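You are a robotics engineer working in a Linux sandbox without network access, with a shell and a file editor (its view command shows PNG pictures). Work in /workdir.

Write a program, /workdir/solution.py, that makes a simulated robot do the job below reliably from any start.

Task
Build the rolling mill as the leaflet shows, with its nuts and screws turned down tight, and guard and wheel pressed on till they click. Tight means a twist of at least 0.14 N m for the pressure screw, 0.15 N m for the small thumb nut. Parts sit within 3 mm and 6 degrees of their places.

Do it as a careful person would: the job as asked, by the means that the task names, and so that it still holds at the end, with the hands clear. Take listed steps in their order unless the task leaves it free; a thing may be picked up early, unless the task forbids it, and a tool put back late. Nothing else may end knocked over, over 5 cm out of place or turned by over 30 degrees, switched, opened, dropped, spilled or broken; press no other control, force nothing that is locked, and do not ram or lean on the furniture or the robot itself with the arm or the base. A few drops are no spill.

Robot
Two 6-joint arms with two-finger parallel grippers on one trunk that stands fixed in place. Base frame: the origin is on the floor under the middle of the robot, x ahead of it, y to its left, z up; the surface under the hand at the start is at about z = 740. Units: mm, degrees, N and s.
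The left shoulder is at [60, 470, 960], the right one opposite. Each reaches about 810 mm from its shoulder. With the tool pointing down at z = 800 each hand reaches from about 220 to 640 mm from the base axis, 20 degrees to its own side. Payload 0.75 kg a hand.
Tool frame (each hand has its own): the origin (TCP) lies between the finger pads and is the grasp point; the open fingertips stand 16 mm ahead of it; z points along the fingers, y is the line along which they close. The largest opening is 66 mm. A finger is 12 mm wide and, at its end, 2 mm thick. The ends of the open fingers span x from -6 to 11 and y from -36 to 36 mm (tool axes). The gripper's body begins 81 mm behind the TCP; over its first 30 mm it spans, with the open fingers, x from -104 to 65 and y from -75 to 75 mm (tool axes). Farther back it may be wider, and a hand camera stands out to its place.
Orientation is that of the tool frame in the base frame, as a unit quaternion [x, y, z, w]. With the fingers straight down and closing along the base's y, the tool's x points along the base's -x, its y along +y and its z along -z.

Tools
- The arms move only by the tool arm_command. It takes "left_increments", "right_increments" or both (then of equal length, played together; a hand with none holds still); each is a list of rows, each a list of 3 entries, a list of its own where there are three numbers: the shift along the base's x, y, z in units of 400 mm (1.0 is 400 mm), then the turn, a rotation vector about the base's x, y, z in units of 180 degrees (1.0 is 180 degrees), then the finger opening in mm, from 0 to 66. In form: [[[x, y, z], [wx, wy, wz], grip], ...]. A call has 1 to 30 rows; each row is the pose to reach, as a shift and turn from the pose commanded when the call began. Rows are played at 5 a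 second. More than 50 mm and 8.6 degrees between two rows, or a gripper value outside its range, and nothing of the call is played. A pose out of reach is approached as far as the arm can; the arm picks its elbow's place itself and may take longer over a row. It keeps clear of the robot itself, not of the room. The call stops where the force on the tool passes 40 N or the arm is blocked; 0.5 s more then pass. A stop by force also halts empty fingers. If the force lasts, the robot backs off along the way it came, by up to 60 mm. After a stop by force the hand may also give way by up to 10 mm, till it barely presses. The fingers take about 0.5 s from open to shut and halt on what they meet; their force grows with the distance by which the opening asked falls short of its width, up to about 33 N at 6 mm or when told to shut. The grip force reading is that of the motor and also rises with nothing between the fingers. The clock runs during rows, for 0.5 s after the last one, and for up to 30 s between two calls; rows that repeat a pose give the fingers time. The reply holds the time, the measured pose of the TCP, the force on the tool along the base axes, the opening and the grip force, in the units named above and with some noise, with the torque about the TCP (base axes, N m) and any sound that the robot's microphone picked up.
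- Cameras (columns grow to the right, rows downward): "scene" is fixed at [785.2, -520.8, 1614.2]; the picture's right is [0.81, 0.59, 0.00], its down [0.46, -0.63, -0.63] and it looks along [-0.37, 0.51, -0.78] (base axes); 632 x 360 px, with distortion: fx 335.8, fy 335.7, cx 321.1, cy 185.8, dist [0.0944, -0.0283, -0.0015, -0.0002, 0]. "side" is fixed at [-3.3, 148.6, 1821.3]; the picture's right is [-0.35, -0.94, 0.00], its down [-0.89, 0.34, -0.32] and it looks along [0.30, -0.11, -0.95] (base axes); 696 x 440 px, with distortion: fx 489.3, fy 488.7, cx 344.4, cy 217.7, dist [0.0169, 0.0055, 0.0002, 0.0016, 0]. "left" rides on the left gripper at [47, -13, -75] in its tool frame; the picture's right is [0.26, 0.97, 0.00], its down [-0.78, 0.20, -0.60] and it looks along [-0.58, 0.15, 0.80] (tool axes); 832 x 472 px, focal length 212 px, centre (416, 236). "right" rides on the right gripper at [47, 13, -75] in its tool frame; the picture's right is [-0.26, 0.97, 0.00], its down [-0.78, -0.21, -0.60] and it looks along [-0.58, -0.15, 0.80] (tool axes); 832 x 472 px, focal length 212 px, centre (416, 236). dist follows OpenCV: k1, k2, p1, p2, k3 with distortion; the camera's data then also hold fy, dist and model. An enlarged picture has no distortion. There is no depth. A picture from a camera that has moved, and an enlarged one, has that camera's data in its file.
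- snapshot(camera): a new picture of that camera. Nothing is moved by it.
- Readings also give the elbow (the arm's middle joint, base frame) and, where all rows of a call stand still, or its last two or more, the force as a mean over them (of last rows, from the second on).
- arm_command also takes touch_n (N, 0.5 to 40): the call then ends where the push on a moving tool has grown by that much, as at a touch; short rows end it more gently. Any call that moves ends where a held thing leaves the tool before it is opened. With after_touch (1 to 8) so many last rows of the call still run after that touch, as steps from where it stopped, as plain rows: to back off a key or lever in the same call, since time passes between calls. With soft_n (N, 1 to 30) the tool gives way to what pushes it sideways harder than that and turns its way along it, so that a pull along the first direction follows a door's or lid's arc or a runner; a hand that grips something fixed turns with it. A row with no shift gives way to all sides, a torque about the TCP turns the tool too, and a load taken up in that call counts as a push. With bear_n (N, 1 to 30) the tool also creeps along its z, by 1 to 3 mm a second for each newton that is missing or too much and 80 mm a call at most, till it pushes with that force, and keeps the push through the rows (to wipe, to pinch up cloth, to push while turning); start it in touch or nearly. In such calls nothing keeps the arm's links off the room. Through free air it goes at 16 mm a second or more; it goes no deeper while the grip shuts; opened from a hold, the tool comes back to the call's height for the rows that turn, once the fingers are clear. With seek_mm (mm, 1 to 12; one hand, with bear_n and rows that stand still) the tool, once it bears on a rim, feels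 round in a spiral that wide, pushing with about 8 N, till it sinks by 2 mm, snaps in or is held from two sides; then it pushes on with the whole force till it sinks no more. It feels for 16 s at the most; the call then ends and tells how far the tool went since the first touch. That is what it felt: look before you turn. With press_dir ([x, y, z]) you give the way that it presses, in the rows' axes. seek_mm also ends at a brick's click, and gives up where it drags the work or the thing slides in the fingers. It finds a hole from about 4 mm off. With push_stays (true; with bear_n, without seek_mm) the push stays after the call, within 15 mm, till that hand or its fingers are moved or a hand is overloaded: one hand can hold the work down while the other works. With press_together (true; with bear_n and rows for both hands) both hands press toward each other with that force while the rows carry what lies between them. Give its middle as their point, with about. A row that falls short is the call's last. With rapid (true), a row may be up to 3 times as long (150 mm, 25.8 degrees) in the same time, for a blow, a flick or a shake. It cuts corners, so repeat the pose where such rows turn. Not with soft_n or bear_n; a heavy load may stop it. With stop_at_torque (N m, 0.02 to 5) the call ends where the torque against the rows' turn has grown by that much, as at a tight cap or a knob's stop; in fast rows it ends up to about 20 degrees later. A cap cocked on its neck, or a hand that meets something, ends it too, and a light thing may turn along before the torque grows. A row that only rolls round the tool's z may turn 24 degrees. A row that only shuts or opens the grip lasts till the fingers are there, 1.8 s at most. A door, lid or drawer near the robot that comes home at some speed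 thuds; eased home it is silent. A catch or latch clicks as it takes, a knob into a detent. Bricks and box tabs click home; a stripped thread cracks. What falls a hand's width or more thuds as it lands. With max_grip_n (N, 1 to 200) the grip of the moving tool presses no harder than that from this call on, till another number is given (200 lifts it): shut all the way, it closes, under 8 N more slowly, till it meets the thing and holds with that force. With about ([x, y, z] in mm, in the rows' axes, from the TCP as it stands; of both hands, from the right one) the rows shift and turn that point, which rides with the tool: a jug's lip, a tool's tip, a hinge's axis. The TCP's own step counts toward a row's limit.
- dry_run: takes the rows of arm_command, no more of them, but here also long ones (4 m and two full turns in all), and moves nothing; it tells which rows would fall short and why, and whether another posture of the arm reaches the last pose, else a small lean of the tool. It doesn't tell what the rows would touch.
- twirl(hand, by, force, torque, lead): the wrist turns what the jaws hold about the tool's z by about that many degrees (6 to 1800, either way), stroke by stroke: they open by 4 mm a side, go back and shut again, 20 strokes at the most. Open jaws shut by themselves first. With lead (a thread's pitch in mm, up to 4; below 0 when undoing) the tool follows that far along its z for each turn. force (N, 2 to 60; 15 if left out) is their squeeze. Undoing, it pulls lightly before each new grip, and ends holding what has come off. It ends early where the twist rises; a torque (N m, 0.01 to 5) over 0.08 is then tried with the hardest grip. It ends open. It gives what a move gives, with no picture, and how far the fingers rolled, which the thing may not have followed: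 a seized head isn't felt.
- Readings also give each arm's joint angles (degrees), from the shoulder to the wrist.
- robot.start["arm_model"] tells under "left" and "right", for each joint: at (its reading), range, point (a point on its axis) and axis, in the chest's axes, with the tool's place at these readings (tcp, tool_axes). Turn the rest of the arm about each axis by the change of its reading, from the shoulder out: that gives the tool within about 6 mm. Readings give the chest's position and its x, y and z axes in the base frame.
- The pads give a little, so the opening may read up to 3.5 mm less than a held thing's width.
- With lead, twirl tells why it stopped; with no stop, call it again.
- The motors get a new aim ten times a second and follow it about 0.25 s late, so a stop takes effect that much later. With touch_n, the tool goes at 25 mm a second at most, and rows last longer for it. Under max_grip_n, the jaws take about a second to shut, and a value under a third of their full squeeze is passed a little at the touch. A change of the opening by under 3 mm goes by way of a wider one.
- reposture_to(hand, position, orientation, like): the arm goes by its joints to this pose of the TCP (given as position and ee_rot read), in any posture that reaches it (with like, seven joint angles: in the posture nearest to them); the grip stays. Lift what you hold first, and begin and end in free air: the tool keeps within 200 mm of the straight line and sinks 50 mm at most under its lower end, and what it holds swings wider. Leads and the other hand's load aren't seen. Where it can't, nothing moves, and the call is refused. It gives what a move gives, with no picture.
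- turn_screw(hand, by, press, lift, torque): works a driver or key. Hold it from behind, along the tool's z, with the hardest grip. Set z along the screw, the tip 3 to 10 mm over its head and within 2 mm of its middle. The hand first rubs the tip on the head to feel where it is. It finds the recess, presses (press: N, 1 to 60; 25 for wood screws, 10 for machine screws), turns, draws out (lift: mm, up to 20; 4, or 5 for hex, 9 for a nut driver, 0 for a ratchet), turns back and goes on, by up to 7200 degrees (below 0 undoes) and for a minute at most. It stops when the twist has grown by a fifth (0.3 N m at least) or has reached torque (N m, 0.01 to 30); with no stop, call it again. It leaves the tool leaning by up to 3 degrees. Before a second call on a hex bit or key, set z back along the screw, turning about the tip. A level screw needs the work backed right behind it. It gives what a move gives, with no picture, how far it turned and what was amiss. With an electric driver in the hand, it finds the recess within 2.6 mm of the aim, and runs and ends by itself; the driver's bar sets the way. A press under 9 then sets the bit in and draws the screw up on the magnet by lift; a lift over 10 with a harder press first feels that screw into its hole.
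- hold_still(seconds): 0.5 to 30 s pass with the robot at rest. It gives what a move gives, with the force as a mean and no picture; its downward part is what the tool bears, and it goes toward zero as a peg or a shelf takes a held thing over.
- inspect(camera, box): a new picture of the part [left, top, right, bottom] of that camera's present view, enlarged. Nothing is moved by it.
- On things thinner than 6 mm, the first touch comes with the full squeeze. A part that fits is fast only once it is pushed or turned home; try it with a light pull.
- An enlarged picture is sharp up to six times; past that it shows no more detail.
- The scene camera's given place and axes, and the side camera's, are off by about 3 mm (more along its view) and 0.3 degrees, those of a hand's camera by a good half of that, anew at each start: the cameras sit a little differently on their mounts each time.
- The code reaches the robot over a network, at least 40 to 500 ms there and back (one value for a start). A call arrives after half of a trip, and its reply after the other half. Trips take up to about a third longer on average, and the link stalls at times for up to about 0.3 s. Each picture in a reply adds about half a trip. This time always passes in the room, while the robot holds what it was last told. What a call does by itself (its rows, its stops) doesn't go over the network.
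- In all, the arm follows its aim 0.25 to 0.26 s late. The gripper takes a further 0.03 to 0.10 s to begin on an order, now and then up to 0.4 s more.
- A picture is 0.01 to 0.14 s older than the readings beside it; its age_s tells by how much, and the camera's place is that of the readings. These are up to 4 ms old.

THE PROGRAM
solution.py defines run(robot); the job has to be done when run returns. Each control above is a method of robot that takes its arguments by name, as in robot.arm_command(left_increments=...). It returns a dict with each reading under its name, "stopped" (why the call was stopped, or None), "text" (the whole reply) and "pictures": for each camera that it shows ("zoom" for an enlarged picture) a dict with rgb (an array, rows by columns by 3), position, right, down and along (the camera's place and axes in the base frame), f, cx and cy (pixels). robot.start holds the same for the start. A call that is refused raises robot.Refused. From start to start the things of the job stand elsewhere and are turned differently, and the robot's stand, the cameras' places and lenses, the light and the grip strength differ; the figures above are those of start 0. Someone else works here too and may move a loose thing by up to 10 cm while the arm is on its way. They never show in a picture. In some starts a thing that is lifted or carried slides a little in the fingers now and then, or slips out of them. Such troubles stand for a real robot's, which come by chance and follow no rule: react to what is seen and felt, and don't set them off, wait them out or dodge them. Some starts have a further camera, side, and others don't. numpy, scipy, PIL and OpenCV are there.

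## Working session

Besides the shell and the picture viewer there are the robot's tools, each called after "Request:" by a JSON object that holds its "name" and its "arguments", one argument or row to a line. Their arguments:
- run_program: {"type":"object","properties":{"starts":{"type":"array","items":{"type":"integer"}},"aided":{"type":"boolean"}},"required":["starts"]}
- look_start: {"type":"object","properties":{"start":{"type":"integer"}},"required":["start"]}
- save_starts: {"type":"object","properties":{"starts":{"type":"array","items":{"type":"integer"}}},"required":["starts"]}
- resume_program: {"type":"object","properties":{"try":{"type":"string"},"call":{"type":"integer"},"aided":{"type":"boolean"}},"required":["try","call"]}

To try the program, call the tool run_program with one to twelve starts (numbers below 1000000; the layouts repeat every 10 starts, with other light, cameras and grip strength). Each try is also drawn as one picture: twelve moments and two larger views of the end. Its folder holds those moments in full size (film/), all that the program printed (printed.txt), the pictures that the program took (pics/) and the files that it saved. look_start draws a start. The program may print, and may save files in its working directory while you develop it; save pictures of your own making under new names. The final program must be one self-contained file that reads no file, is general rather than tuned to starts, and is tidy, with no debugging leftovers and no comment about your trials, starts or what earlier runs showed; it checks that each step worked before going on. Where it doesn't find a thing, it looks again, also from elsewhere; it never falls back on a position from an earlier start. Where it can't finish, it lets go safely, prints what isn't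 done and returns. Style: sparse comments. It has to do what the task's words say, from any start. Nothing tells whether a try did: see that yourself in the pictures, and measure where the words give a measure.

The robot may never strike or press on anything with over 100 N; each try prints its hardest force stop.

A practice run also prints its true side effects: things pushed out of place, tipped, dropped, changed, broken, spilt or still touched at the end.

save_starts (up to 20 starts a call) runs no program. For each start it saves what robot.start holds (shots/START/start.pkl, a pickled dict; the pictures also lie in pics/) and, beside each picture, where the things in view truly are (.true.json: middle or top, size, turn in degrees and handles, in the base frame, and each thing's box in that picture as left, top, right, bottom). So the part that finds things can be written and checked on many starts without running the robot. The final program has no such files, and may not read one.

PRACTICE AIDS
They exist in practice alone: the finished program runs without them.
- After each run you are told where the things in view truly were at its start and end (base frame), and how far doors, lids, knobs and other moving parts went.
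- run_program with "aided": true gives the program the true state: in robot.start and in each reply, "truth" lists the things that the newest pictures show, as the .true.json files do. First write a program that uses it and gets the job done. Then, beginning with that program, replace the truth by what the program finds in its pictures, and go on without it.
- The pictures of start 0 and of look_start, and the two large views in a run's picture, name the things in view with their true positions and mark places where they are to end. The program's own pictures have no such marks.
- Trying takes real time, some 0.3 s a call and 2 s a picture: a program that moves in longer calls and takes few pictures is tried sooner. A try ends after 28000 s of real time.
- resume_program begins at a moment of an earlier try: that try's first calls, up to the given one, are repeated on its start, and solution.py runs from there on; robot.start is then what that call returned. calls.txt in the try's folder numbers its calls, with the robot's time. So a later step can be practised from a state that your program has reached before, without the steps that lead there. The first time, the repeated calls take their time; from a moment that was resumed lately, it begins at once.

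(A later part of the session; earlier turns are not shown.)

```bash
cd /workdir; ls; wc -l src/*; cat src/60_work.py
```

```text
build.py
mains
old
pics
runs
shots
solution.py
src
start0
tools
   102 src/00_head.py
   102 src/10_shape.py
   180 src/12_models.py
   102 src/14_kinds.py
   269 src/20_vision.py
   166 src/25_finding.py
   340 src/30_arm.py
    63 src/35_terrain.py
   161 src/40_scene.py
   266 src/42_survey.py
   199 src/50_plan.py
   116 src/55_haul.py
   576 src/60_work.py
    16 src/90_run.py
    57 src/dev.py
  2715 total


# ---------------------------------------------------------------- handling

class Load:
    """A part in a hand; hold is its pose in the tool's axes, lean how far it is likely to be off square with the pads."""

    def __init__(self, scene, arm, part, hold, width, lean):
        self.scene, self.arm, self.part, self.hold, self.width, self.lean = scene, arm, part, hold, width, lean
        self.kind, self.shape, self.origin = part.kind, part.kind.shape, part.pose
        self.score, self.shifted = 0.0, False

    @property
    def pose(self):
        return self.arm.pose @ self.hold

    @property
    def held(self):
        return self.arm.holds(self.width)

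    def check(self):
        if not self.held:
            raise Trouble(f'the {self.kind.name} is not in the fingers')

    def measure(self):
        """Finds how the part really sits between the pads; False if it has slid or swung there."""
        self.check()
        kind, shape, others = self.kind, self.shape, self.scene.things(boards=False)
        view, lean, leans = self.arm.close_up(shape, self.pose, 9), self.lean, (0,)
        if kind is WHEEL:
            # Its rim gives the pads little purchase, and its far end shows through the slit between them.
            view.fingers, lean, leans = finger_shape(round(self.arm.gap) + 6), 2, (0, 3, -3)
        axes, self.part.pose = np.kron(np.eye(2), view.tool[:3, :3]), view.tool @ self.hold
        prior, loose = (axes @ np.diag(np.array([off, 4, off, 3, np.clip(off, 1, 2), 2.5]) ** -2) @ axes.T
                        for off in (lean, 9.0))
        fit, pads = Fit(shape, self.part.pose, [view], 4, others, prior), PAD + 8 * Z
        if kind is WHEEL or fit.score < 0.88 * kind.clearest or norm(step_between(self.part.pose, fit.pose)[:3]) > 3:
            hinge = unit(np.cross(Y, self.hold[:3, 3] - PAD))
            starts = [shift(x, 0, z) @ about(pads, turn(Y, slant) @ turn(hinge, lean)) @ self.hold
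                      for slant in (0, 9, -9, 20, -20) for lean in leans
                      for x, z in ((0, 0), (0, 6), (0, 11), (0, -5), (6, 2), (-6, 2))]
            fits = [fit] + [Fit(shape, view.tool @ hold, [view], 5, others, prior) for hold in starts]
            mask, in_sight = colours(view)[kind.colour], 0.8 * max(fit.seen, 0.1)
            fit = max(fits, key=lambda f: likeness(kind, f, view, mask, others, in_sight) + 0.02 * (f is fits[0]))
        if fit.score < 0.75 * kind.clearest:
            twists = [turn(X, a) @ turn(Y, b) @ turn(Z, c) for a, b, c in itertools.product((0, 7, -7), repeat=3)]
            cocked = [Fit(shape, view.tool @ about(pads, twist) @ self.hold, [view], 5, others, loose) for twist in twists]
            fit = max(cocked + [fit], key=lambda f: f.score * (f.seen > 0.8 * fit.seen) + 0.15 * (f is fit))
            self.lean = 5.0 if fit in cocked else self.lean
        if not self.score:
            fit, self.part.lead = righted(kind, fit, view, others, self.part.belief(fit.pose))
        log('  held', self.kind.name, fit.score, fit.seen, step_between(self.hold, inv(view.tool) @ fit.pose, self.shape.centre), self.arm.gap, (inv(view.tool) @ fit.pose)[:3, 3])  # DEV
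        show(view, [(self.shape, fit.pose)], others)  # DEV
        slip = step_between(self.hold, inv(view.tool) @ fit.pose, shape.centre)
        firm = norm(slip[:3]) < 7 and norm(slip[3:]) < 5 and fit.score > 0.8 * self.score
        self.hold, self.part.pose, self.score = inv(view.tool) @ fit.pose, fit.pose, fit.score
        self.shifted |= not firm
        return firm


# How far to the sides of the aim a part is tried in turn: along the camera's view, and across it.
RETRIES = (0, 0), (0, 0), (1.2, 0), (-1.2, 0), (0, 1), (0, -1), (2.2, 0)


class Entry:
    """One try at bringing a held part into its seat, aimed by where the hand's own camera has the frame."""

    def __init__(self, load, seat, twin, early):
        self.load, self.arm, self.seat, self.early = load, load.arm, seat, early
        mouth = apply(seat.short(seat.entry - 5), load.shape.centre * (1, 1, 0) + grid(28, 40, 12, 99))
        self.frame = load.scene.sight_frame(load.arm, mouth)
        if seat.kind in SNAPPING:
            load.scene.sounds.clear()
        self.target, self.way = self.frame @ seat.pose @ twin, self.frame[:3, :3] @ seat.way
        self.tool, self.foot, self.rest = self.target @ inv(load.hold), load.hold[:3, 3], early + seat.thread

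    def within(self, short, aside=np.inf):
        """Whether the part has clicked home or is that near its place, along its way and across it."""
        gap = (self.target - self.load.pose)[:3, 3]
        log('  within', self.seat.kind.name, 'in', self.seat.entry - gap @ self.way, 'short', gap @ self.way, '<', short, 'aside', norm(np.cross(gap, self.way)), -gap, self.arm.force, self.arm.clicked)  # DEV
        clicked = self.seat.kind in SNAPPING and self.arm.clicked
        return clicked or gap @ self.way < short and norm(np.cross(gap, self.way)) < aside

    def engage(self, miss):
        """Brings the part to the seat's mouth, beside the aim by miss, and some way in; False if it lands on the rim."""
        arm, seat, way = self.arm, self.seat, self.way
        side = unit(np.cross(way, self.target[:3, 3] - apply(self.tool, arm.given_mount[:3, 3])))
        offset = miss[0] * np.cross(side, way) + miss[1] * side
        if seat.kind is GUARD:
            offset = 1.5 * (offset - self.frame[:3, 0])
        depth = min(9, seat.entry - self.rest)
        log('  engage', seat.kind.name, miss, 'depth', depth, 'early', self.early)  # DEV
        if not arm.creep(shift(offset - way * (seat.entry + 2.5)) @ self.tool, way, self.foot, within=0.7):
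            return False
        if seat.kind is WHEEL:
            return self.slip_on()
        arm.line(shift(way * (depth + 4)) @ arm.goal, 3, rest=1)
        short = seat.entry - depth + 2.4
        if not self.within(short, 2.5):
            arm.wiggle(way, self.foot)
            if not self.within(short):
                return False
        return seat.kind is GUARD or self.load.measure() and self.within(short)

    def slip_on(self):
        """Takes the wheel onto its stub with the wrist alone, which keeps the height where the big joints would drop."""
        arm, short = self.arm, self.seat.entry - 5
        arm.play(arm.want + arm.aside(np.linspace(0, 10, 5)[1:, None] * self.way, self.foot), rest=1)
        self.load.measure()
        if not self.within(short, 2.5) and self.within(short + 3, 2.5):
            arm.wiggle(self.way, self.foot)
            self.load.measure()
        return self.within(short, 2.5)

    def push_home(self, leeway):
        """Takes the part on to where it is let go; False if it stays short of that by more than the leeway."""
        arm, kind, way = self.arm, self.seat.kind, self.way
        arm.line(shift(way * (2 * (not self.early) - self.rest)) @ self.tool, 6, rest=2)
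        if kind in SNAPPING:
            arm.press(way, 16 if kind is GUARD else 10)
            arm.relax(2 * way)
            log('  snapped', arm.clicked, step_between(self.tool, arm.pose, self.foot), arm.force)  # DEV
            return arm.clicked or kind is WHEEL and self.load.measure() and self.within(leeway, 2.5)
        if not self.seat.thread and not self.within(self.rest + 3):
            arm.wiggle(way, self.foot)
        return not self.load.held or self.within(self.rest + leeway)

    def withdraw(self):
        left = (self.tool - self.arm.pose)[:3, 3] @ self.way
        self.arm.line(shift(-self.way * (np.clip(left, self.seat.entry, self.seat.travel) + 14)) @ self.tool, 6, rest=3)
        self.arm.settle()
        self.load.measure()


class Fitter:
    def __init__(self, robot):
        self.robot, self.scene = robot, Scene(robot)
        self.planner, self.fitted, self.hauls = Planner(self.scene), {}, 0
        self.redone, self.turns = collections.Counter(), collections.Counter()
        _F.append(self)  # DEV

    def standoff(self, arm, tool, terrain, distance=45):
        """A pose behind the given one from which the open hand can look at the work."""
        for rise in range(0, 100, 10):
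            T = arm.raised(tool @ shift(0, 0, -distance), tool[2, 3] - distance * tool[2, 2] + rise)
            if terrain.room(T, hand_points(OPEN), 10) > 8:
                break
        return T

    def approach(self, arm, part, onward):
        """Looks at a part from behind the grasp that suits both how it lies and the onward costs."""
        scene, kind, seen_from = self.scene, part.kind, None
        for attempt in range(6):
            terrain, pose = scene.terrain([part]), scene.bedded(part)
            choices = [pickings(arm, kind, pose, terrain)]
            if seen_from is not None:
                choices.append(pickings(arm, kind, pose, terrain, near=seen_from))
            costs = np.array([holds.cost + kind.grasps[2] + onward - (2 + attempt) * k for k, holds in enumerate(choices)])
            stay, k = np.unravel_index(costs.argmin(), costs.shape)
            if costs[stay, k] == np.inf:
                break
            holds = choices[stay]
            tool = part.pose @ inv(pose) @ holds.tool[k]
            if stay:
                log('pick', arm.name, kind.name, part.middle, 'cost', holds.cost[k], kind.grasps[2][k], onward[k], 'tilt', angle(tool[:3, 2], -Z), 'open', holds.opening[k], kind.grasps[1][k], 'askew', holds.askew, 'lead', part.lead)  # DEV
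                return tool, kind.grasps[1][k], holds.opening[k], holds.askew
            scene.travel(arm, self.standoff(arm, tool, scene.terrain()), opening=OPEN, rest=3)
            if not scene.examine(arm, part):
                scene.lose(part)
                raise Trouble(f'the {kind.name} is not where it was')
            scene.review(arm, part)
            seen_from = tool if attempt or scene.make_sure(arm, part) else None
        raise Trouble(f'there is no grasp for the {kind.name}')

    def pick(self, arm, part, onward):
        tool, width, opening, askew = self.approach(arm, part, onward)
        way, arm.grip = tool[:3, 2], opening
        depth = 16 - apply(inv(tool) @ part.pose, part.kind.shape.corners)[:, 2].min()
        before = shift(-way * (min(depth, 22) + 12)) @ tool
        arm.line(before, 10, rest=2)
        if not arm.creep(tool, way, PAD + 10 * Z, 7):
            arm.line(before, 8, rest=1)
            raise Trouble(f'the hand met something by the {part.kind.name}')
        to_tool = shift(0, -(inv(arm.pose) @ tool)[1, 3], 0) @ inv(arm.pose)
        arm.jaws(0)
        # A part gripped askew may jam a little short of square.
        jam = np.clip(arm.gap - width, 0, 6 * bool(askew))
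        hold = to_tool @ about(apply(tool, PAD), turn(Z, askew - 3 * jam * np.sign(askew))) @ part.pose
        load = Load(self.scene, arm, part, hold, width + max(jam - 2, 0), 0.7 + 1.5 * jam)
        log('  gap', arm.gap, arm.force)  # DEV
        if not load.held:
            self.let_go(arm, max(opening, arm.gap + 6))
            raise Trouble(f'the fingers have missed the {part.kind.name}')
        self.scene.load = load
        arm.line(shift(part.way_out + 15 * part.kind.heavy * Z) @ arm.goal, 8, rest=1)
        load.check()
        part.way_out = 40 * Z
        return load

    def let_go(self, arm, opening, back=35, way=None):
        arm.jaws(opening)
        self.scene.load = None
        arm.line(shift(-back * (arm.goal[:3, 2] if way is None else way)) @ arm.goal, 9, rest=2)

    def set_down(self, load, pose):
        arm, part, scene = load.arm, load.part, self.scene
        terrain = scene.terrain()
        for attempt in range(3):
            holds = Holds(arm, load.kind, pose, terrain, load=load)
            if holds.cost[0] == np.inf:
                raise Trouble(f'the {load.kind.name} cannot be put down as it is held')
            if attempt and alike(holds.tool[0], arm.goal):
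                break
            scene.travel(arm, shift(0, 0, 22) @ holds.tool[0], terrain, rest=3)
            load.measure()
        if not arm.line(shift(0, 0, 14) @ holds.tool[0], 8, rest=1):
            raise Trouble(f'the hand met something while putting the {load.kind.name} down')
        if arm.creep(shift(0, 0, 3) @ holds.tool[0], -Z, load.hold[:3, 3], 6):
            arm.line(shift(0, 0, -6) @ arm.goal, 3, rest=1)
        log('set down', load.kind.name, step_between(holds.tool[0], arm.pose), arm.force)  # DEV
        if arm.pose[2, 3] > holds.tool[0, 2, 3] + 7:
            raise Trouble(f'something is in the way of putting the {load.kind.name} down')
        load.check()
        part.pose = load.kind.settled(pose) @ inv(pose) @ load.pose
        self.let_go(arm, holds.opening[0])
        arm.jaws(OPEN)
        if not scene.examine(arm, part, 8):
            scene.lose(part)
            scene.track()

    def hover(self, load, seat):
        """Carries a part to just short of its seat; the seat's twin that it takes, and how it is let go."""
        arm, scene, terrain = load.arm, self.scene, self.scene.terrain()
        for _ in range(3):
            holds = self.planner.at_seat(arm, seat, terrain, load=load)
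            if holds.cost[0] == np.inf:
                break
            T = scene.frame @ seat.short(seat.travel + 18) @ holds.twin[0] @ inv(load.hold)
            scene.travel(arm, T, terrain, rest=3)
            load.shifted = False
            if load.measure():
                return holds.twin[0], holds.opening[0], holds.early[0]
        raise Trouble(f'the {load.kind.name} cannot be fitted as it is held')

    def insert(self, load, seat):
        """Puts a part into its seat, or onto its thread, and lets go of it."""
        arm, part, kind = load.arm, load.part, seat.kind
        for attempt, miss in enumerate(RETRIES):
            if not attempt or load.shifted:
                twin, opening, early = self.hover(load, seat)
            entry = Entry(load, seat, twin, early)
            if entry.engage(miss) and entry.push_home(4.5 + attempt / 2):
                break
            entry.withdraw()
        else:
            raise Trouble(f'the {kind.name} does not go in')
        back = np.clip(seat.travel + 20, 45, 80) - 20 * bool(seat.thread)
        self.let_go(arm, opening, back, None if kind is WHEEL else entry.way)
        part.seat, part.quality, self.fitted[seat] = seat.pose @ twin, 2, part
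        part.pose = self.scene.frame @ part.seat
        arm.jaws(OPEN)

    def sight_seated(self, arm, seat):
        """The frame's pose in this hand's camera, and the fit of the part in a seat, slid along its way in or tilted."""
< truncated lines 293-319 >
...         continue
            frame, fit = self.sight_seated(arm, seat)
            height = ((apply(part.seat, ends) - apply(inv(frame) @ fit.pose, ends)) @ seat.way).max()
            clear = fit.score * (fit.seen > 0.2) / seat.kind.clearest
            if clear > 0.8 - 0.03 * attempt - 0.06 * self.redone[seat] and -5 < height < most:
                return frame, height
            if clear > best:
                best, part.pose = clear, fit.pose
        self.unseat(seat)

    def unseat(self, seat):
        log('UNSEAT', seat.kind.name)  # DEV
        part = self.fitted.pop(seat)
        self.redone[seat] += 1
        self.turns[seat] = 0
        part.seat, part.quality, part.lead = None, 0.6, 0.0
        part.way_out = -self.scene.frame[:3, :3] @ seat.way * (seat.travel + 15)
        raise Trouble(f'the {seat.kind.name} is not in its place')

    def wind_down(self, seat):
        """Turns a nut or screw on its thread with the wrist, grip after grip, till it is tight."""
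        scene, width = self.scene, seat.kind.pinches[0][1]
        grips, opening = wind_grips(seat.kind), width + 12
        above = scene.frame @ seat.short(seat.entry + 20) @ grips
        arm = min(scene.arms, key=lambda arm: arm.strain(above, 0).min() + (arm is not scene.busy))
        k = abs(arm.joints(above)[:, 5] - arm.want[5]).argmin()
        scene.travel(arm, above[k], opening=opening + 10, rest=3)
        frame, height = self.gauge(seat, seat.entry - 1.5)
        if norm(arm.goal - above[k]) > 1:
            scene.travel(arm, above[k], opening=opening + 10, rest=3)
        tool, snug, arm.grip = frame @ seat.pose @ grips[k], False, opening
        def say(what): log('  ', what, arm.reply['clock'], 'q7', arm.q[5], 'gap', arm.gap, 'F', arm.force, 'T', arm.torque[2], 'off', step_between(tool, arm.pose, AXLE)[3:], 'lag', (arm.want - arm.q)[5])  # DEV
        arm.creep(shift(0, 0, height) @ tool, -Z, AXLE, 9, 2)
        for stroke in range(int(height) + 6):
            arm.roll(-SPIN, shift(0, 0, height) @ tool, AXLE)
            arm.home_in(AXLE)
            arm.jaws(0)
            if not arm.holds(width):
                break
            if snug and self.tighten(arm, shift(0, 0, height) @ tool):
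                self.let_go(arm, opening, 35)
                arm.jaws(OPEN)
                return self.confirm_down(seat)
            height = max(min(height, seat.thread + 1) - seat.thread / 6.5, 0)
            snug = not arm.roll(SPIN, shift(0, 0, height - 5 * (stroke == 0)) @ tool, AXLE, stop_at_torque=0.11)
            self.turns[seat] += (arm.sign * arm.q[5] + SPIN) / 360
            say(f'stroke {height:.1f} turns {self.turns[seat]:.1f}')  # DEV
            arm.jaws(opening)
            arm.settle()
        self.let_go(arm, opening, 40)
        raise Trouble(f'the {seat.kind.name} does not get tight')

    def tighten(self, arm, T):
        """Turns on slowly; True once the twist has been well over that asked for, the wrist's friction aside."""
        twists = [0.0] * 3
        for spin in range(7, 200, 7):
            arm.roll(spin - SPIN, T, AXLE, 3, rest=2)
            twists.append(-arm.torque @ T[:3, 2])
            tight = sorted(twists)[-2] > 0.3 or sorted(twists)[-4] > (0.235 if spin < 180 else 0.2)
            if tight or spin > 70 and max(twists[-5:]) < 0.15:
                break
        log('   twists', np.array(twists[3:]))  # DEV
        return tight

    def confirm_down(self, seat):
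        """The threads take about six turns: a part that has stopped after fewer must be seen to be down."""
        if self.turns[seat] < 5 and self.gauge(seat, seat.entry)[1] > 4:
            raise Trouble(f'the {seat.kind.name} has jammed on its way down')

    def press_on(self, seat):
        """Presses on the guard's top or the wheel's hub with both fingertips till it clicks."""
        scene, poses = self.scene, seat.pose @ PUSHES[seat.kind]
        terrain = scene.terrain([part for part in scene.parts if part.kind in (seat.kind, LONG)])
        tools, out = scene.frame @ poses, shift(scene.frame[:3, :3] @ seat.way * -30)
        steep = np.where(terrain.room(tools, hand_points(PUSH_GAP), 6) > 5, 5 * tools[:, 2, 2], np.inf)
        costs = [arm.strain(tools) + arm.strain(out @ tools) + steep
                 + (np.maximum(norm(arm.wrist(tools), axis=1) - 480, 0) / 40) ** 2 for arm in scene.arms]
        side, k = np.unravel_index(np.argmin(costs), (2, len(tools)))
        log('press on', side, k, np.min(costs, 1), tools[k][:3, 2])  # DEV
        arm = scene.arms[side]
        for _ in range(2 if costs[side][k] < np.inf else 0):
            scene.travel(arm, out @ tools[k], opening=PUSH_GAP, rest=3)
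            frame = scene.sight_frame(arm, 0.75 * apply(poses[k], 16 * Z) + grid(30, 45, 45, 99))
            tool, way = frame @ poses[k], frame[:3, :3] @ seat.way
            arm.creep(shift(-way * 10) @ tool, way, 16 * Z)
            arm.line(tool, 3, rest=1)
            arm.press(way, 20)
            log('  pressed', step_between(tool, arm.pose), arm.force, arm.clicked)  # DEV
            arm.relax()
            arm.line(out @ tool, 8, rest=2)
            if arm.clicked:
                return
            arm.jaws(OPEN)
            self.gauge(seat, seat.entry)
        self.unseat(seat)

    def fetch(self, seat):
        """Brings a part for the seat into a hand that can fit it."""
        scene, planner = self.scene, self.planner
        for _ in range(6):
            if all(part.seat is not None for part in scene.parts if part.kind is seat.kind):
                scene.seek([seat.kind])
                scene.rummage(seat.kind, scene.frame[:3, 3])
            scene.weed()
            loose = [part for part in scene.parts if part.kind is seat.kind and part.seat is None]
            if not loose:
                raise Trouble(f'a {seat.kind.name} was not found')
            loose = [part for part in loose if norm(part.way_out - 40 * Z)] or loose
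            cost, arm, end, part = min(((*planner.route(part, seat), part) for part in loose), key=first)
            if cost == np.inf:
                for part in loose:
                    self.make_room(part)
                break
            terrain = scene.terrain([part])
            log('route', seat.kind.name, cost, arm.name, 'seat' if end is seat else end[:3, 3], arm.reply['clock'])  # DEV
            if end is seat:
                return self.pick(arm, part, planner.at_seat(arm, seat, terrain).cost)
            self.set_down(self.pick(arm, part, Holds(arm, part.kind, end, terrain).cost), end)
        raise Trouble(f'there is no way to bring a {seat.kind.name} to its place')

    def make_room(self, part):
        """Takes a closer look at a part that no hand gets at, and moves a neighbour that is in the way."""
        scene = self.scene

        def effort(*but):
            terrain = scene.terrain([part, *but])
            return min(pickings(arm, part.kind, scene.bedded(part), terrain).cost.min() for arm in scene.arms)

        arm = min(scene.arms, key=lambda arm: norm(part.middle - arm.shoulder))
        if part not in scene.parts or not scene.look(arm, part.middle, 150 + part.kind.shape.radius):
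            return
        if not scene.examine(arm, part):
            return scene.lose(part)
        scene.review(arm, part)
        for other in [p for p in scene.parts if p is not part and p.seat is None and p.kind.steady]:
            if norm(other.middle - part.middle) < 130 and effort(other) < effort() - 3:
                return self.clear_away(other, np.r_[part.middle[:2], TABLE] + grid(50, 50, (0, 0), 25))

    def clear_away(self, part, keep_clear, frame=None):
        seat = next(seat for seat in SEATS if seat.kind is part.kind and seat not in self.fitted)
        cost, arm, end = self.planner.route(part, seat, keep_clear, frame)
        if cost == np.inf:
            raise Trouble(f'the {part.kind.name} cannot be moved out of the way')
        self.set_down(self.pick(arm, part, Holds(arm, part.kind, end, self.scene.terrain([part])).cost), end)

    def recover(self, keep=WHEEL):
        """Gets the hand clear and empty after some trouble, and finds what has gone astray.

        The wheel stays in the hand: lying flat, it offers no grip.
        """
        scene, load, arm = self.scene, self.scene.load, self.scene.busy
        if load and not load.held:
            load.part.pose, scene.load = load.pose, None
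            scene.lose(load.part)
        if arm:
            arm.mishaps.append(arm.bound_for)
            for _ in range(2):
                if arm.line(arm.raised(arm.goal, min(arm.goal[2, 3] + 40, TABLE + 260)), 10, rest=3):
                    break
            arm.settle()
        if scene.unsure:
            free = [arm for arm in scene.arms if not scene.load or arm is not load.arm]
            scene.find_frame(max(free, key=lambda arm: arm is scene.busy), [scene.frame[:2, 3], *FRAME_SPOTS])
        if scene.load and load.kind is not keep:
            self.put_aside(load)
        if not scene.load:
            scene.track()

    def put_aside(self, load):
        """Sets a part down as it rests best, or back where it was, or else as it happens to be held."""
        kind, terrain, planner = load.kind, self.scene.terrain(), self.planner
        origin = [load.origin] * bool(norm((load.origin - self.scene.frame)[:2, 3]) > 110)
        anyhow = [(placed(DOWN @ load.hold, 0), 360)]
        for stops in (planner.stops(kind, terrain) + origin, planner.stops(kind, terrain, depth=4),
                      planner.stops(kind, terrain, rests=anyhow)):
            costs = [Holds(load.arm, kind, T, terrain, load=load).cost[0] + norm((T - load.pose)[:3, 3]) / 100
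                     - 9 * (T is load.origin and kind in (LONG, SHORT)) for T in stops]
            if min(costs, default=np.inf) < np.inf:
                return self.set_down(load, stops[np.argmin(costs)])
        raise Trouble(f'there is no place to put the {kind.name} down')

    def persist(self, step, *details):
        """Does a step, anew each time that it goes wrong."""
        for attempt in range(8):
            try:
                if attempt:
                    self.recover()
                step(*details)
            except (Trouble, self.robot.Refused, np.linalg.LinAlgError) as trouble:
                log('TROUBLE', trouble)  # DEV
                last = trouble
            else:
                for arm in self.scene.arms:
                    arm.mishaps.clear()
                return
        raise Trouble(last)

    def fallen_into(self, seat):
        """Takes a part that has slipped from the fingers right into the seat for fitted."""
        kind, pose = seat.kind, self.scene.frame @ seat.short(seat.thread)
        for part in self.scene.parts:
            stray = part.kind is kind and part.seat is None and not self.redone[seat] and kind not in SNAPPING
            if stray and not self.scene.load and kind.same_pose(part.pose, pose):
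                part.seat, part.quality, self.fitted[seat] = seat.pose, 2, part
                return True
        return False

    def fit(self, seat):
        if seat not in self.fitted and not self.fallen_into(seat):
            self.insert(self.scene.load or self.fetch(seat), seat)
        if seat.thread:
            self.wind_down(seat)
        elif seat.kind not in SNAPPING:
            self.gauge(seat, 5)
        else:
            if not self.scene.arms[0].clicked:
                self.press_on(seat)
            self.scene.sounds.clear()

    def popped(self):
        """The seat of a part that has been heard to spring from its catch, if any."""
        return [seat for seat in self.fitted if seat.kind in SNAPPING and self.scene.sounds[-1:] == ['pop']][-1:]

    def bring_frame_near(self):
        self.scene.weed()
        while self.hauls < 4 and (haul := self.planner.haul(5 + 9 * self.hauls)):
            swept = np.r_[haul.swept, apply(haul.end, FRAME_RIM * 1.3)]
            for part in haul.in_way:
                self.clear_away(part, swept[swept[:, 2] < TABLE + 2 * part.kind.shape.radius + 15], haul.end)
            self.haul(haul)
            self.hauls += 1

    def haul(self, haul):
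        """Both hands take a post and slide the frame along the table: it is too heavy for one."""
        scene, holds = self.scene, {}
        try:
            for arm, grip in sorted(zip(scene.arms, haul.grips), key=lambda hand: hand[0] is not scene.busy):
                scene.busy = arm
                scene.travel(arm, self.standoff(arm, scene.frame @ grip, scene.terrain()), opening=OPEN, rest=3)
                tool, arm.grip = scene.sight_frame(arm, grip[:3, 3] + grid(45, 45, 40, 99)) @ grip, 44
                holds[arm] = inv(tool) @ scene.frame
                arm.line(tool @ shift(0, 0, -38), 10, rest=2)
                if not arm.creep(tool, tool[:3, 2], stride=11, within=2):
                    raise Trouble('the hand met something by the frame')
                arm.jaws(0)
                log('  gap', arm.gap, arm.force)  # DEV
            self.slide(holds, haul.end)
        finally:
            for arm in holds:
                arm.relax()
            for arm in holds:
                self.let_go(arm, 44, 45)
            last = scene.busy
            scene.park(next((arm for arm in holds if arm is not last), None))
            scene.busy = last
        last.jaws(OPEN)
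        scene.refind_frame(last)

    def slide(self, holds, end):
        """Moves the gripped frame, tug after tug while it gains, till the hands have it at end."""
        scene, frame, pace, left = self.scene, self.scene.frame, 1, [np.inf] * 3
        for _ in range(40):
            left.append(norm(step_between(frame, end) / [2.5, 2.5, 2.5, 4, 4, 4]))
            if not 1 < left[-1] < left[-4] - 0.5 or min(arm.gap for arm in holds) < 12:
                break
            moves = blend(frame, end, int(left[-1] / pace) + 1) @ inv(frame)
            whole = send({arm: arm.aims(arm.joints(moves @ arm.goal, arm.want)) for arm in holds})
            frame, pace = levelled(sum(arm.pose @ hold for arm, hold in holds.items()) / 2), 1 if whole else 2
            log('   haul', step_between(end, frame), *[(step_between(arm.goal, arm.pose)[3:], arm.force, arm.gap) for arm in holds])  # DEV
        scene.frames.append(frame)

    def get_bearings(self):
        """Finds the frame, works out from it how each arm truly stands, and surveys the table."""
        scene = self.scene
        for arm in scene.arms:
            scene.park(arm)
        for arm in scene.arms:
            scene.find_frame(arm, [T[:2, 3] for T in scene.frames[-1:]] + list(FRAME_SPOTS), moved=not scene.frames)
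            scene.calibrate(arm)
        scene.survey()

    def leave(self):
        """Ends with the hands empty and clear of the work."""
        if self.scene.load:
            self.persist(self.recover, None)
        self.persist(lambda: self.scene.park(self.scene.busy))
```

```bash
cd /workdir; sed -n 288,322p src/60_work.py; cat src/90_run.py; cat src/50_plan.py
```

```text
                break
            rays.append(middle - arm.camera[:3, 3])
            if not attempt and (angle(rays[-1], way) < 12 or not arm.sees(middle[None]).all()):
                continue
            frame, fit = self.sight_seated(arm, seat)
            height = ((apply(part.seat, ends) - apply(inv(frame) @ fit.pose, ends)) @ seat.way).max()
            clear = fit.score * (fit.seen > 0.2) / seat.kind.clearest
            if clear > 0.8 - 0.03 * attempt - 0.06 * self.redone[seat] and -5 < height < most:
                return frame, height
            if clear > best:
                best, part.pose = clear, fit.pose
        self.unseat(seat)

    def unseat(self, seat):
        log('UNSEAT', seat.kind.name)  # DEV
        part = self.fitted.pop(seat)
        self.redone[seat] += 1
        self.turns[seat] = 0
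        part.seat, part.quality, part.lead = None, 0.6, 0.0
        part.way_out = -self.scene.frame[:3, :3] @ seat.way * (seat.travel + 15)
        raise Trouble(f'the {seat.kind.name} is not in its place')

    def wind_down(self, seat):
        """Turns a nut or screw on its thread with the wrist, grip after grip, till it is tight."""
        scene, width = self.scene, seat.kind.pinches[0][1]
        grips, opening = wind_grips(seat.kind), width + 12
        above = scene.frame @ seat.short(seat.entry + 20) @ grips
        arm = min(scene.arms, key=lambda arm: arm.strain(above, 0).min() + (arm is not scene.busy))
        k = abs(arm.joints(above)[:, 5] - arm.want[5]).argmin()
        scene.travel(arm, above[k], opening=opening + 10, rest=3)
        frame, height = self.gauge(seat, seat.entry - 1.5)
        if norm(arm.goal - above[k]) > 1:
            scene.travel(arm, above[k], opening=opening + 10, rest=3)
        tool, snug, arm.grip = frame @ seat.pose @ grips[k], False, opening
        def say(what): log('  ', what, arm.reply['clock'], 'q7', arm.q[5], 'gap', arm.gap, 'F', arm.force, 'T', arm.torque[2], 'off', step_between(tool, arm.pose, AXLE)[3:], 'lag', (arm.want - arm.q)[5])  # DEV


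def run(robot):
    fitter, left = Fitter(robot), list(SEATS)
    try:
        fitter.persist(fitter.get_bearings)
        with contextlib.suppress(Trouble):
            fitter.persist(fitter.bring_frame_near)
        while left:
            fitter.persist(fitter.fit, left[0])
            left[:1] = fitter.popped()
        print('The rolling mill is built.')
    except Trouble as trouble:
        print(f'Stopped: {trouble}. Not done:', ', '.join(seat.kind.name for seat in left))
    with contextlib.suppress(Trouble):
        fitter.leave()


# ---------------------------------------------------------------- planning

class Seat:
    """A part's place on the frame. It goes in along way: over travel, the last entry of it guided.

    It may be let go early by so much; a thread stops it that far short.
    """

    def __init__(self, kind, pose, travel, entry, early=0, thread=0, way=-Z):
        self.kind, self.pose, self.way = kind, pose, way
        self.travel, self.entry, self.early, self.thread = travel, entry, early, thread

    def short(self, distance):
        return shift(-self.way * distance) @ self.pose


CHEEKS = 45.5, -45.5
STEPS = [[Seat(HALF, shift(x, 0, 44), 70, 70, early=18) for x in CHEEKS],
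         [Seat(LONG, shift(0, 0, 60), 71, 14)],
         [Seat(DOUBLE, shift(x, 0, 60), 54, 54, early=12) for x in CHEEKS],
         [Seat(SHORT, shift(0, 0, 93.2), 38, 14)],
         [Seat(HALF, shift(x, 0, 109.2) @ UPENDED, 21, 21, early=12) for x in CHEEKS],
         [Seat(FEED, shift(0, 58 * side, 16), 20, 20) for side in SIGNS],
         [Seat(GUARD, shift(-70.6, 0, 16), 96, 10)],
         [Seat(YOKE, shift(x, 0, 114), 27, 27, early=8) for x in CHEEKS],
         [Seat(NUT, shift(x, 34 * side, 128), 13, 13, thread=6.5) for x in CHEEKS for side in SIGNS],
         [Seat(SCREW, shift(x, 0, 109.2), 22.3, 22.3, thread=8) for x in CHEEKS],
         [Seat(WHEEL, shift(83, 0, 59.3), 15, 15, way=-X)]]
SEATS = sum(STEPS, [])


def pushes(point, rolls, slants):
    """Tool poses, in a part's axes, that have the leading edges of the fingertips at a point of it."""
    return np.concatenate([shift(point) @ turn(X, rolls) @ turn(Y, slant) @ DOWN @ turn(Z, spin) @ shift(-edge, 0, -16)
                           for slant in slants for spin, edge in ((0, 10), (180, -2.5))])


PUSHES = {WHEEL: pushes((7.5, 0, 0), np.arange(-60, 61, 15), (45, 55, 65)),
          GUARD: pushes((-5, 0, 101), (-24, -12, 0, 12, 24), (-12, -22, -32, -42))}
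PUSH_GAP = 16.5

# Where a nut or screw stands between the pads while it is turned, in the tool's axes.
AXLE = np.array([3.0, 0, 11])
TRANSFER = 7.0
# How much wider than the part the jaws open, the margin that they then keep sideways and below, and the cost.
LEEWAYS = (12, 4, 2, 0.0), (8, 2, 1.3, 1.5), (5, 1, 0.9, 4.0), (4, 0, -2.5, 12.0)


def wind_grips(kind):
    """Tool poses in the axes of a nut or screw for turning it."""
    return shift(kind.pinches[0][2][0]) @ DOWN @ turn(Z, SPINS) @ shift(-AXLE)


def crowding(terrain, tools, width, leeways):
    """The cost of what stands round each tool pose, and how far the jaws may open there."""
    cost, opening, left = np.full(len(tools), np.inf), np.zeros(len(tools)), np.arange(len(tools))
    left = left[terrain.room(tools, BODY_POINTS, 4 * leeways[-1][1] + 1) > leeways[-1][2] + 3]
    tight = 2.0 * (terrain.room(tools[left], BODY_POINTS, 12) < 10)
    for spare, margin, below, price in leeways[::-1]:
        gap = min(width + spare, OPEN)
        fits = terrain.room(tools[left], finger_skin(gap), margin) > below
        left, tight = left[fits], tight[fits]
        cost[left], opening[left] = price + tight, gap
    return cost, opening


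class Holds:
    """For each grasp of a part at some pose: what it costs an arm, and the best of its twin tool poses.

    With a load, its own grasp is the only one, and may use up the reserves that planning keeps.
    Askew, the hand comes turned by that much, and the part follows as the jaws shut.
    """

    def __init__(self, arm, kind, pose, terrain, back=40 * Z, early=0, every=1, near=None, load=None, askew=0):
        grasps, widths = (column[::every] for column in kind.grasps[:2])
        if load:
            grasps, widths = inv(load.hold)[None], np.array([load.width])
        tools = pose @ kind.twins[:, None] @ grasps
        cost = np.where(tools[..., 2, 2] < (0.1 if load else -0.1), np.maximum(tools[..., 2, 2] + 0.6, 0) * 6, np.inf)
        if askew:
            pads = apply(tools, PAD)
            tools = placed(turn(Z, askew) @ tools, pads) @ shift(-PAD)
            lever = norm((pads - apply(pose, kind.balance))[..., :2], axis=-1)
            cost += np.where(abs(tools[..., 2, 1]) < 0.25, 3 + abs(askew) * (0.2 + lever / 150), np.inf)
            widths = np.minimum(widths + 20, OPEN - 5)
        if near is not None:
            cost[~alike(tools, near)] = np.inf
        for offset in (0 * back, back):
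            able = cost < np.inf
            cost[able] += arm.strain(shift(offset) @ tools[able], 0 if load else 4, kind.heavy) / 2
        if len(cost) > 8 and not load:
            cost[cost > np.sort(cost, 0)[7]] = np.inf
        if askew:
            able = np.nonzero(cost < np.inf)
            fingers = (inv(pose) @ tools[able] @ shift(np.outer(side * (widths[able[1]] + 5) / 2, Y)) for side in SIGNS)
            near, far = (kind.shape.distance(apply(T, FINGER_POINTS[:150] * (1, side, 1))).min(1)
                         for side, T in zip(SIGNS, fingers))
            tools[able] = tools[able] @ shift(np.outer((far - near) / 2, Y))
            cost[able] += np.where(near + far > 4, 0, np.inf)
        room, opening, short = np.full(cost.shape, np.inf), np.zeros(cost.shape), np.zeros(cost.shape)
        for width, distance in itertools.product(np.unique(widths), np.linspace(0, early, early // 3 + 1)):
            able = np.nonzero((cost < np.inf) & (widths == width) & (room > distance / 4))
            price, gap = crowding(terrain, shift(unit(back) * distance) @ tools[able], width, LEEWAYS[:3 + bool(load)])
            better = price + distance / 4 < room[able]
            at = tuple(index[better] for index in able)
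            room[at], opening[at], short[at] = price[better] + distance / 4, gap[better], distance
        best = np.argmin(cost + room, 0), np.arange(len(grasps))
        self.twin, self.askew = kind.twins[best[0]], askew
        self.cost, self.tool, self.opening, self.early = (cost + room)[best], tools[best], opening[best], short[best]


def pickings(arm, kind, pose, terrain, **options):
    """The holds to pick a part up with: square on, unless those are poor."""
    holds = [Holds(arm, kind, pose, terrain, **options)]
    if holds[0].cost.min() > 7 and norm(pose[:3, 3] - arm.shoulder) < 860:
        holds += [Holds(arm, kind, pose, terrain, askew=askew, **options) for askew in (12, -12, 21, -21, 30, -30, 40, -40)]
    return min(holds, key=lambda holds: holds.cost.min())


class Planner:
    def __init__(self, scene):
        self.scene = scene

    def at_seat(self, arm, seat, terrain, frame=None, every=1, load=None):
        frame = self.scene.frame if frame is None else frame
        back = -frame[:3, :3] @ seat.way * (seat.travel - seat.thread + 20)
        holds = Holds(arm, seat.kind, frame @ seat.short(seat.thread), terrain, back, seat.early, every, load=load)
        if not load:
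            holds.cost += 4 * seat.kind.grasps[3][::every] + 5 * bool(seat.thread) * (1 + holds.tool[:, 2, 2])
        return holds

    def free_spots(self, radius, terrain, keep_clear, depth):
        """Places on level ground with room for that radius, spread over what the arms reach."""
        points = CELLS[::3, ::3].reshape(-1, 2)
        floors = self.scene.floor(points[:, None] + circle((0, 0, 0), Z, radius + 4, 8)[:, :2])
        room = np.array([terrain.height(points, radius + margin) < floors[:, 0] + height
                         for margin, height in ((4, 1), (10, 1), (25, 20), (45, 50), (75, 90))])
        able = (room[0] & (np.ptp(floors, axis=1) == 0) & (abs(points[:, 1]) < 500)
                & (sample(self.scene.inland, points) > radius + 20))
        if keep_clear is not None:
            able &= KDTree(keep_clear[:, :2]).query(points)[0] > radius + 25
            able &= Delaunay(keep_clear[keep_clear[:, 2] < TABLE + 1, :2]).find_simplex(points) < 0
        reach = np.transpose([norm(points - arm.shoulder[:2], axis=1) for arm in self.scene.arms])
        base = np.where(able, abs(reach - 450).min(1) / 100 - 2 * room.sum(0) + (floors[:, 0] > TABLE), np.inf)
        spots = []
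        for wish in ((520, 520), (470, 630), (630, 470), (545, 620), (620, 545), (440, 1100), (1100, 440)) * depth:
            cost = base + (np.maximum(reach - wish, 0) ** 2).sum(1) / 900
            if cost.min() < np.inf:
                spots.append(np.r_[points[cost.argmin()], floors[cost.argmin(), 0]])
                base[norm(points - spots[-1][:2], axis=1) < 28] = np.inf
        return spots

    def stops(self, kind, terrain, keep_clear=None, depth=1, rests=None):
        """Poses in which a part can be set down on its way."""
        shape, stops = kind.shape, []
        for rest, yaws in kind.rests[:kind.steady] if rests is None else rests:
            corners = apply(resting(shape, rest, (0, 0), 0), shape.corners)
            foot = corners[corners[:, 2] < (40 if keep_clear is None else np.inf), :2]
            stops += [resting(shape, turn(Z, yaw) @ rest, spot, spot[2])
                      for spot in self.free_spots(int(norm(foot, axis=1).max()), terrain, keep_clear, depth)
                      for yaw in range(0, yaws, 30)]
        return [T for T in stops if terrain.room(T, shape.points[::5], 4) > -1]

    def route(self, part, seat, keep_clear=None, frame=None):
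        """The cost of taking a part to its seat, the arm for the first leg, and where that leg ends.

        With some points to keep clear, the first leg ends on the table and away from them.
        """
        kind, arms, terrain = part.kind, self.scene.arms, self.scene.terrain([part])
        pose, poor = self.scene.bedded(part), kind.grasps[2]
        site = (terrain, None) if frame is None else (Terrain(self.scene.backdrop, []), frame)
        routes = [(np.inf, None, None)]
        if keep_clear is None:
            routes += [(np.min(pickings(arm, kind, pose, terrain).cost + poor + self.at_seat(arm, seat, *site).cost),
                        arm, seat) for arm in arms]
        every = len(poor) // 350 * 2 + 1
        for depth, enough in ((1, TRANSFER + 4), (4, 4 * TRANSFER + 4), (5, np.inf)):
            if min(routes, key=first)[0] < enough:
                break
            start = np.array([pickings(arm, kind, pose, terrain, every=every).cost + poor[::every] for arm in arms])
            end = np.array([self.at_seat(arm, seat, *site, every).cost + poor[::every] for arm in arms])
            rests = kind.rests[:kind.steady and kind.steady + depth // 5] + [(turn(X, tilt), 360) for tilt in kind.tips[:depth > 1]]
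            stops = self.stops(kind, terrain, keep_clear, depth, rests) if start.min() < np.inf else []
            if stops:
                halts, starts = np.zeros((2, len(stops), *start.shape))
                for k, (T, landed) in enumerate(zip(stops, map(kind.settled, stops))):
                    halts[k] = [Holds(arm, kind, T, terrain, every=every).cost for arm in arms]
                    starts[k] = halts[k] if landed is T else [Holds(arm, kind, landed, terrain, every=every).cost + 3
                                                              for arm in arms]
                onward = end
                for _ in range(3):
                    to_go = (starts + onward).min((1, 2)) + TRANSFER
                    onward = np.minimum(end, (halts + to_go[:, None, None]).min(0) + poor[::every])
                totals = (halts + start).min(2) + np.minimum(to_go, np.inf if keep_clear is None else 50)[:, None]
                stop, arm = np.unravel_index(totals.argmin(), totals.shape)
                routes.append((totals.min(), arms[arm], stops[stop]))
        return min(routes, key=first)
```

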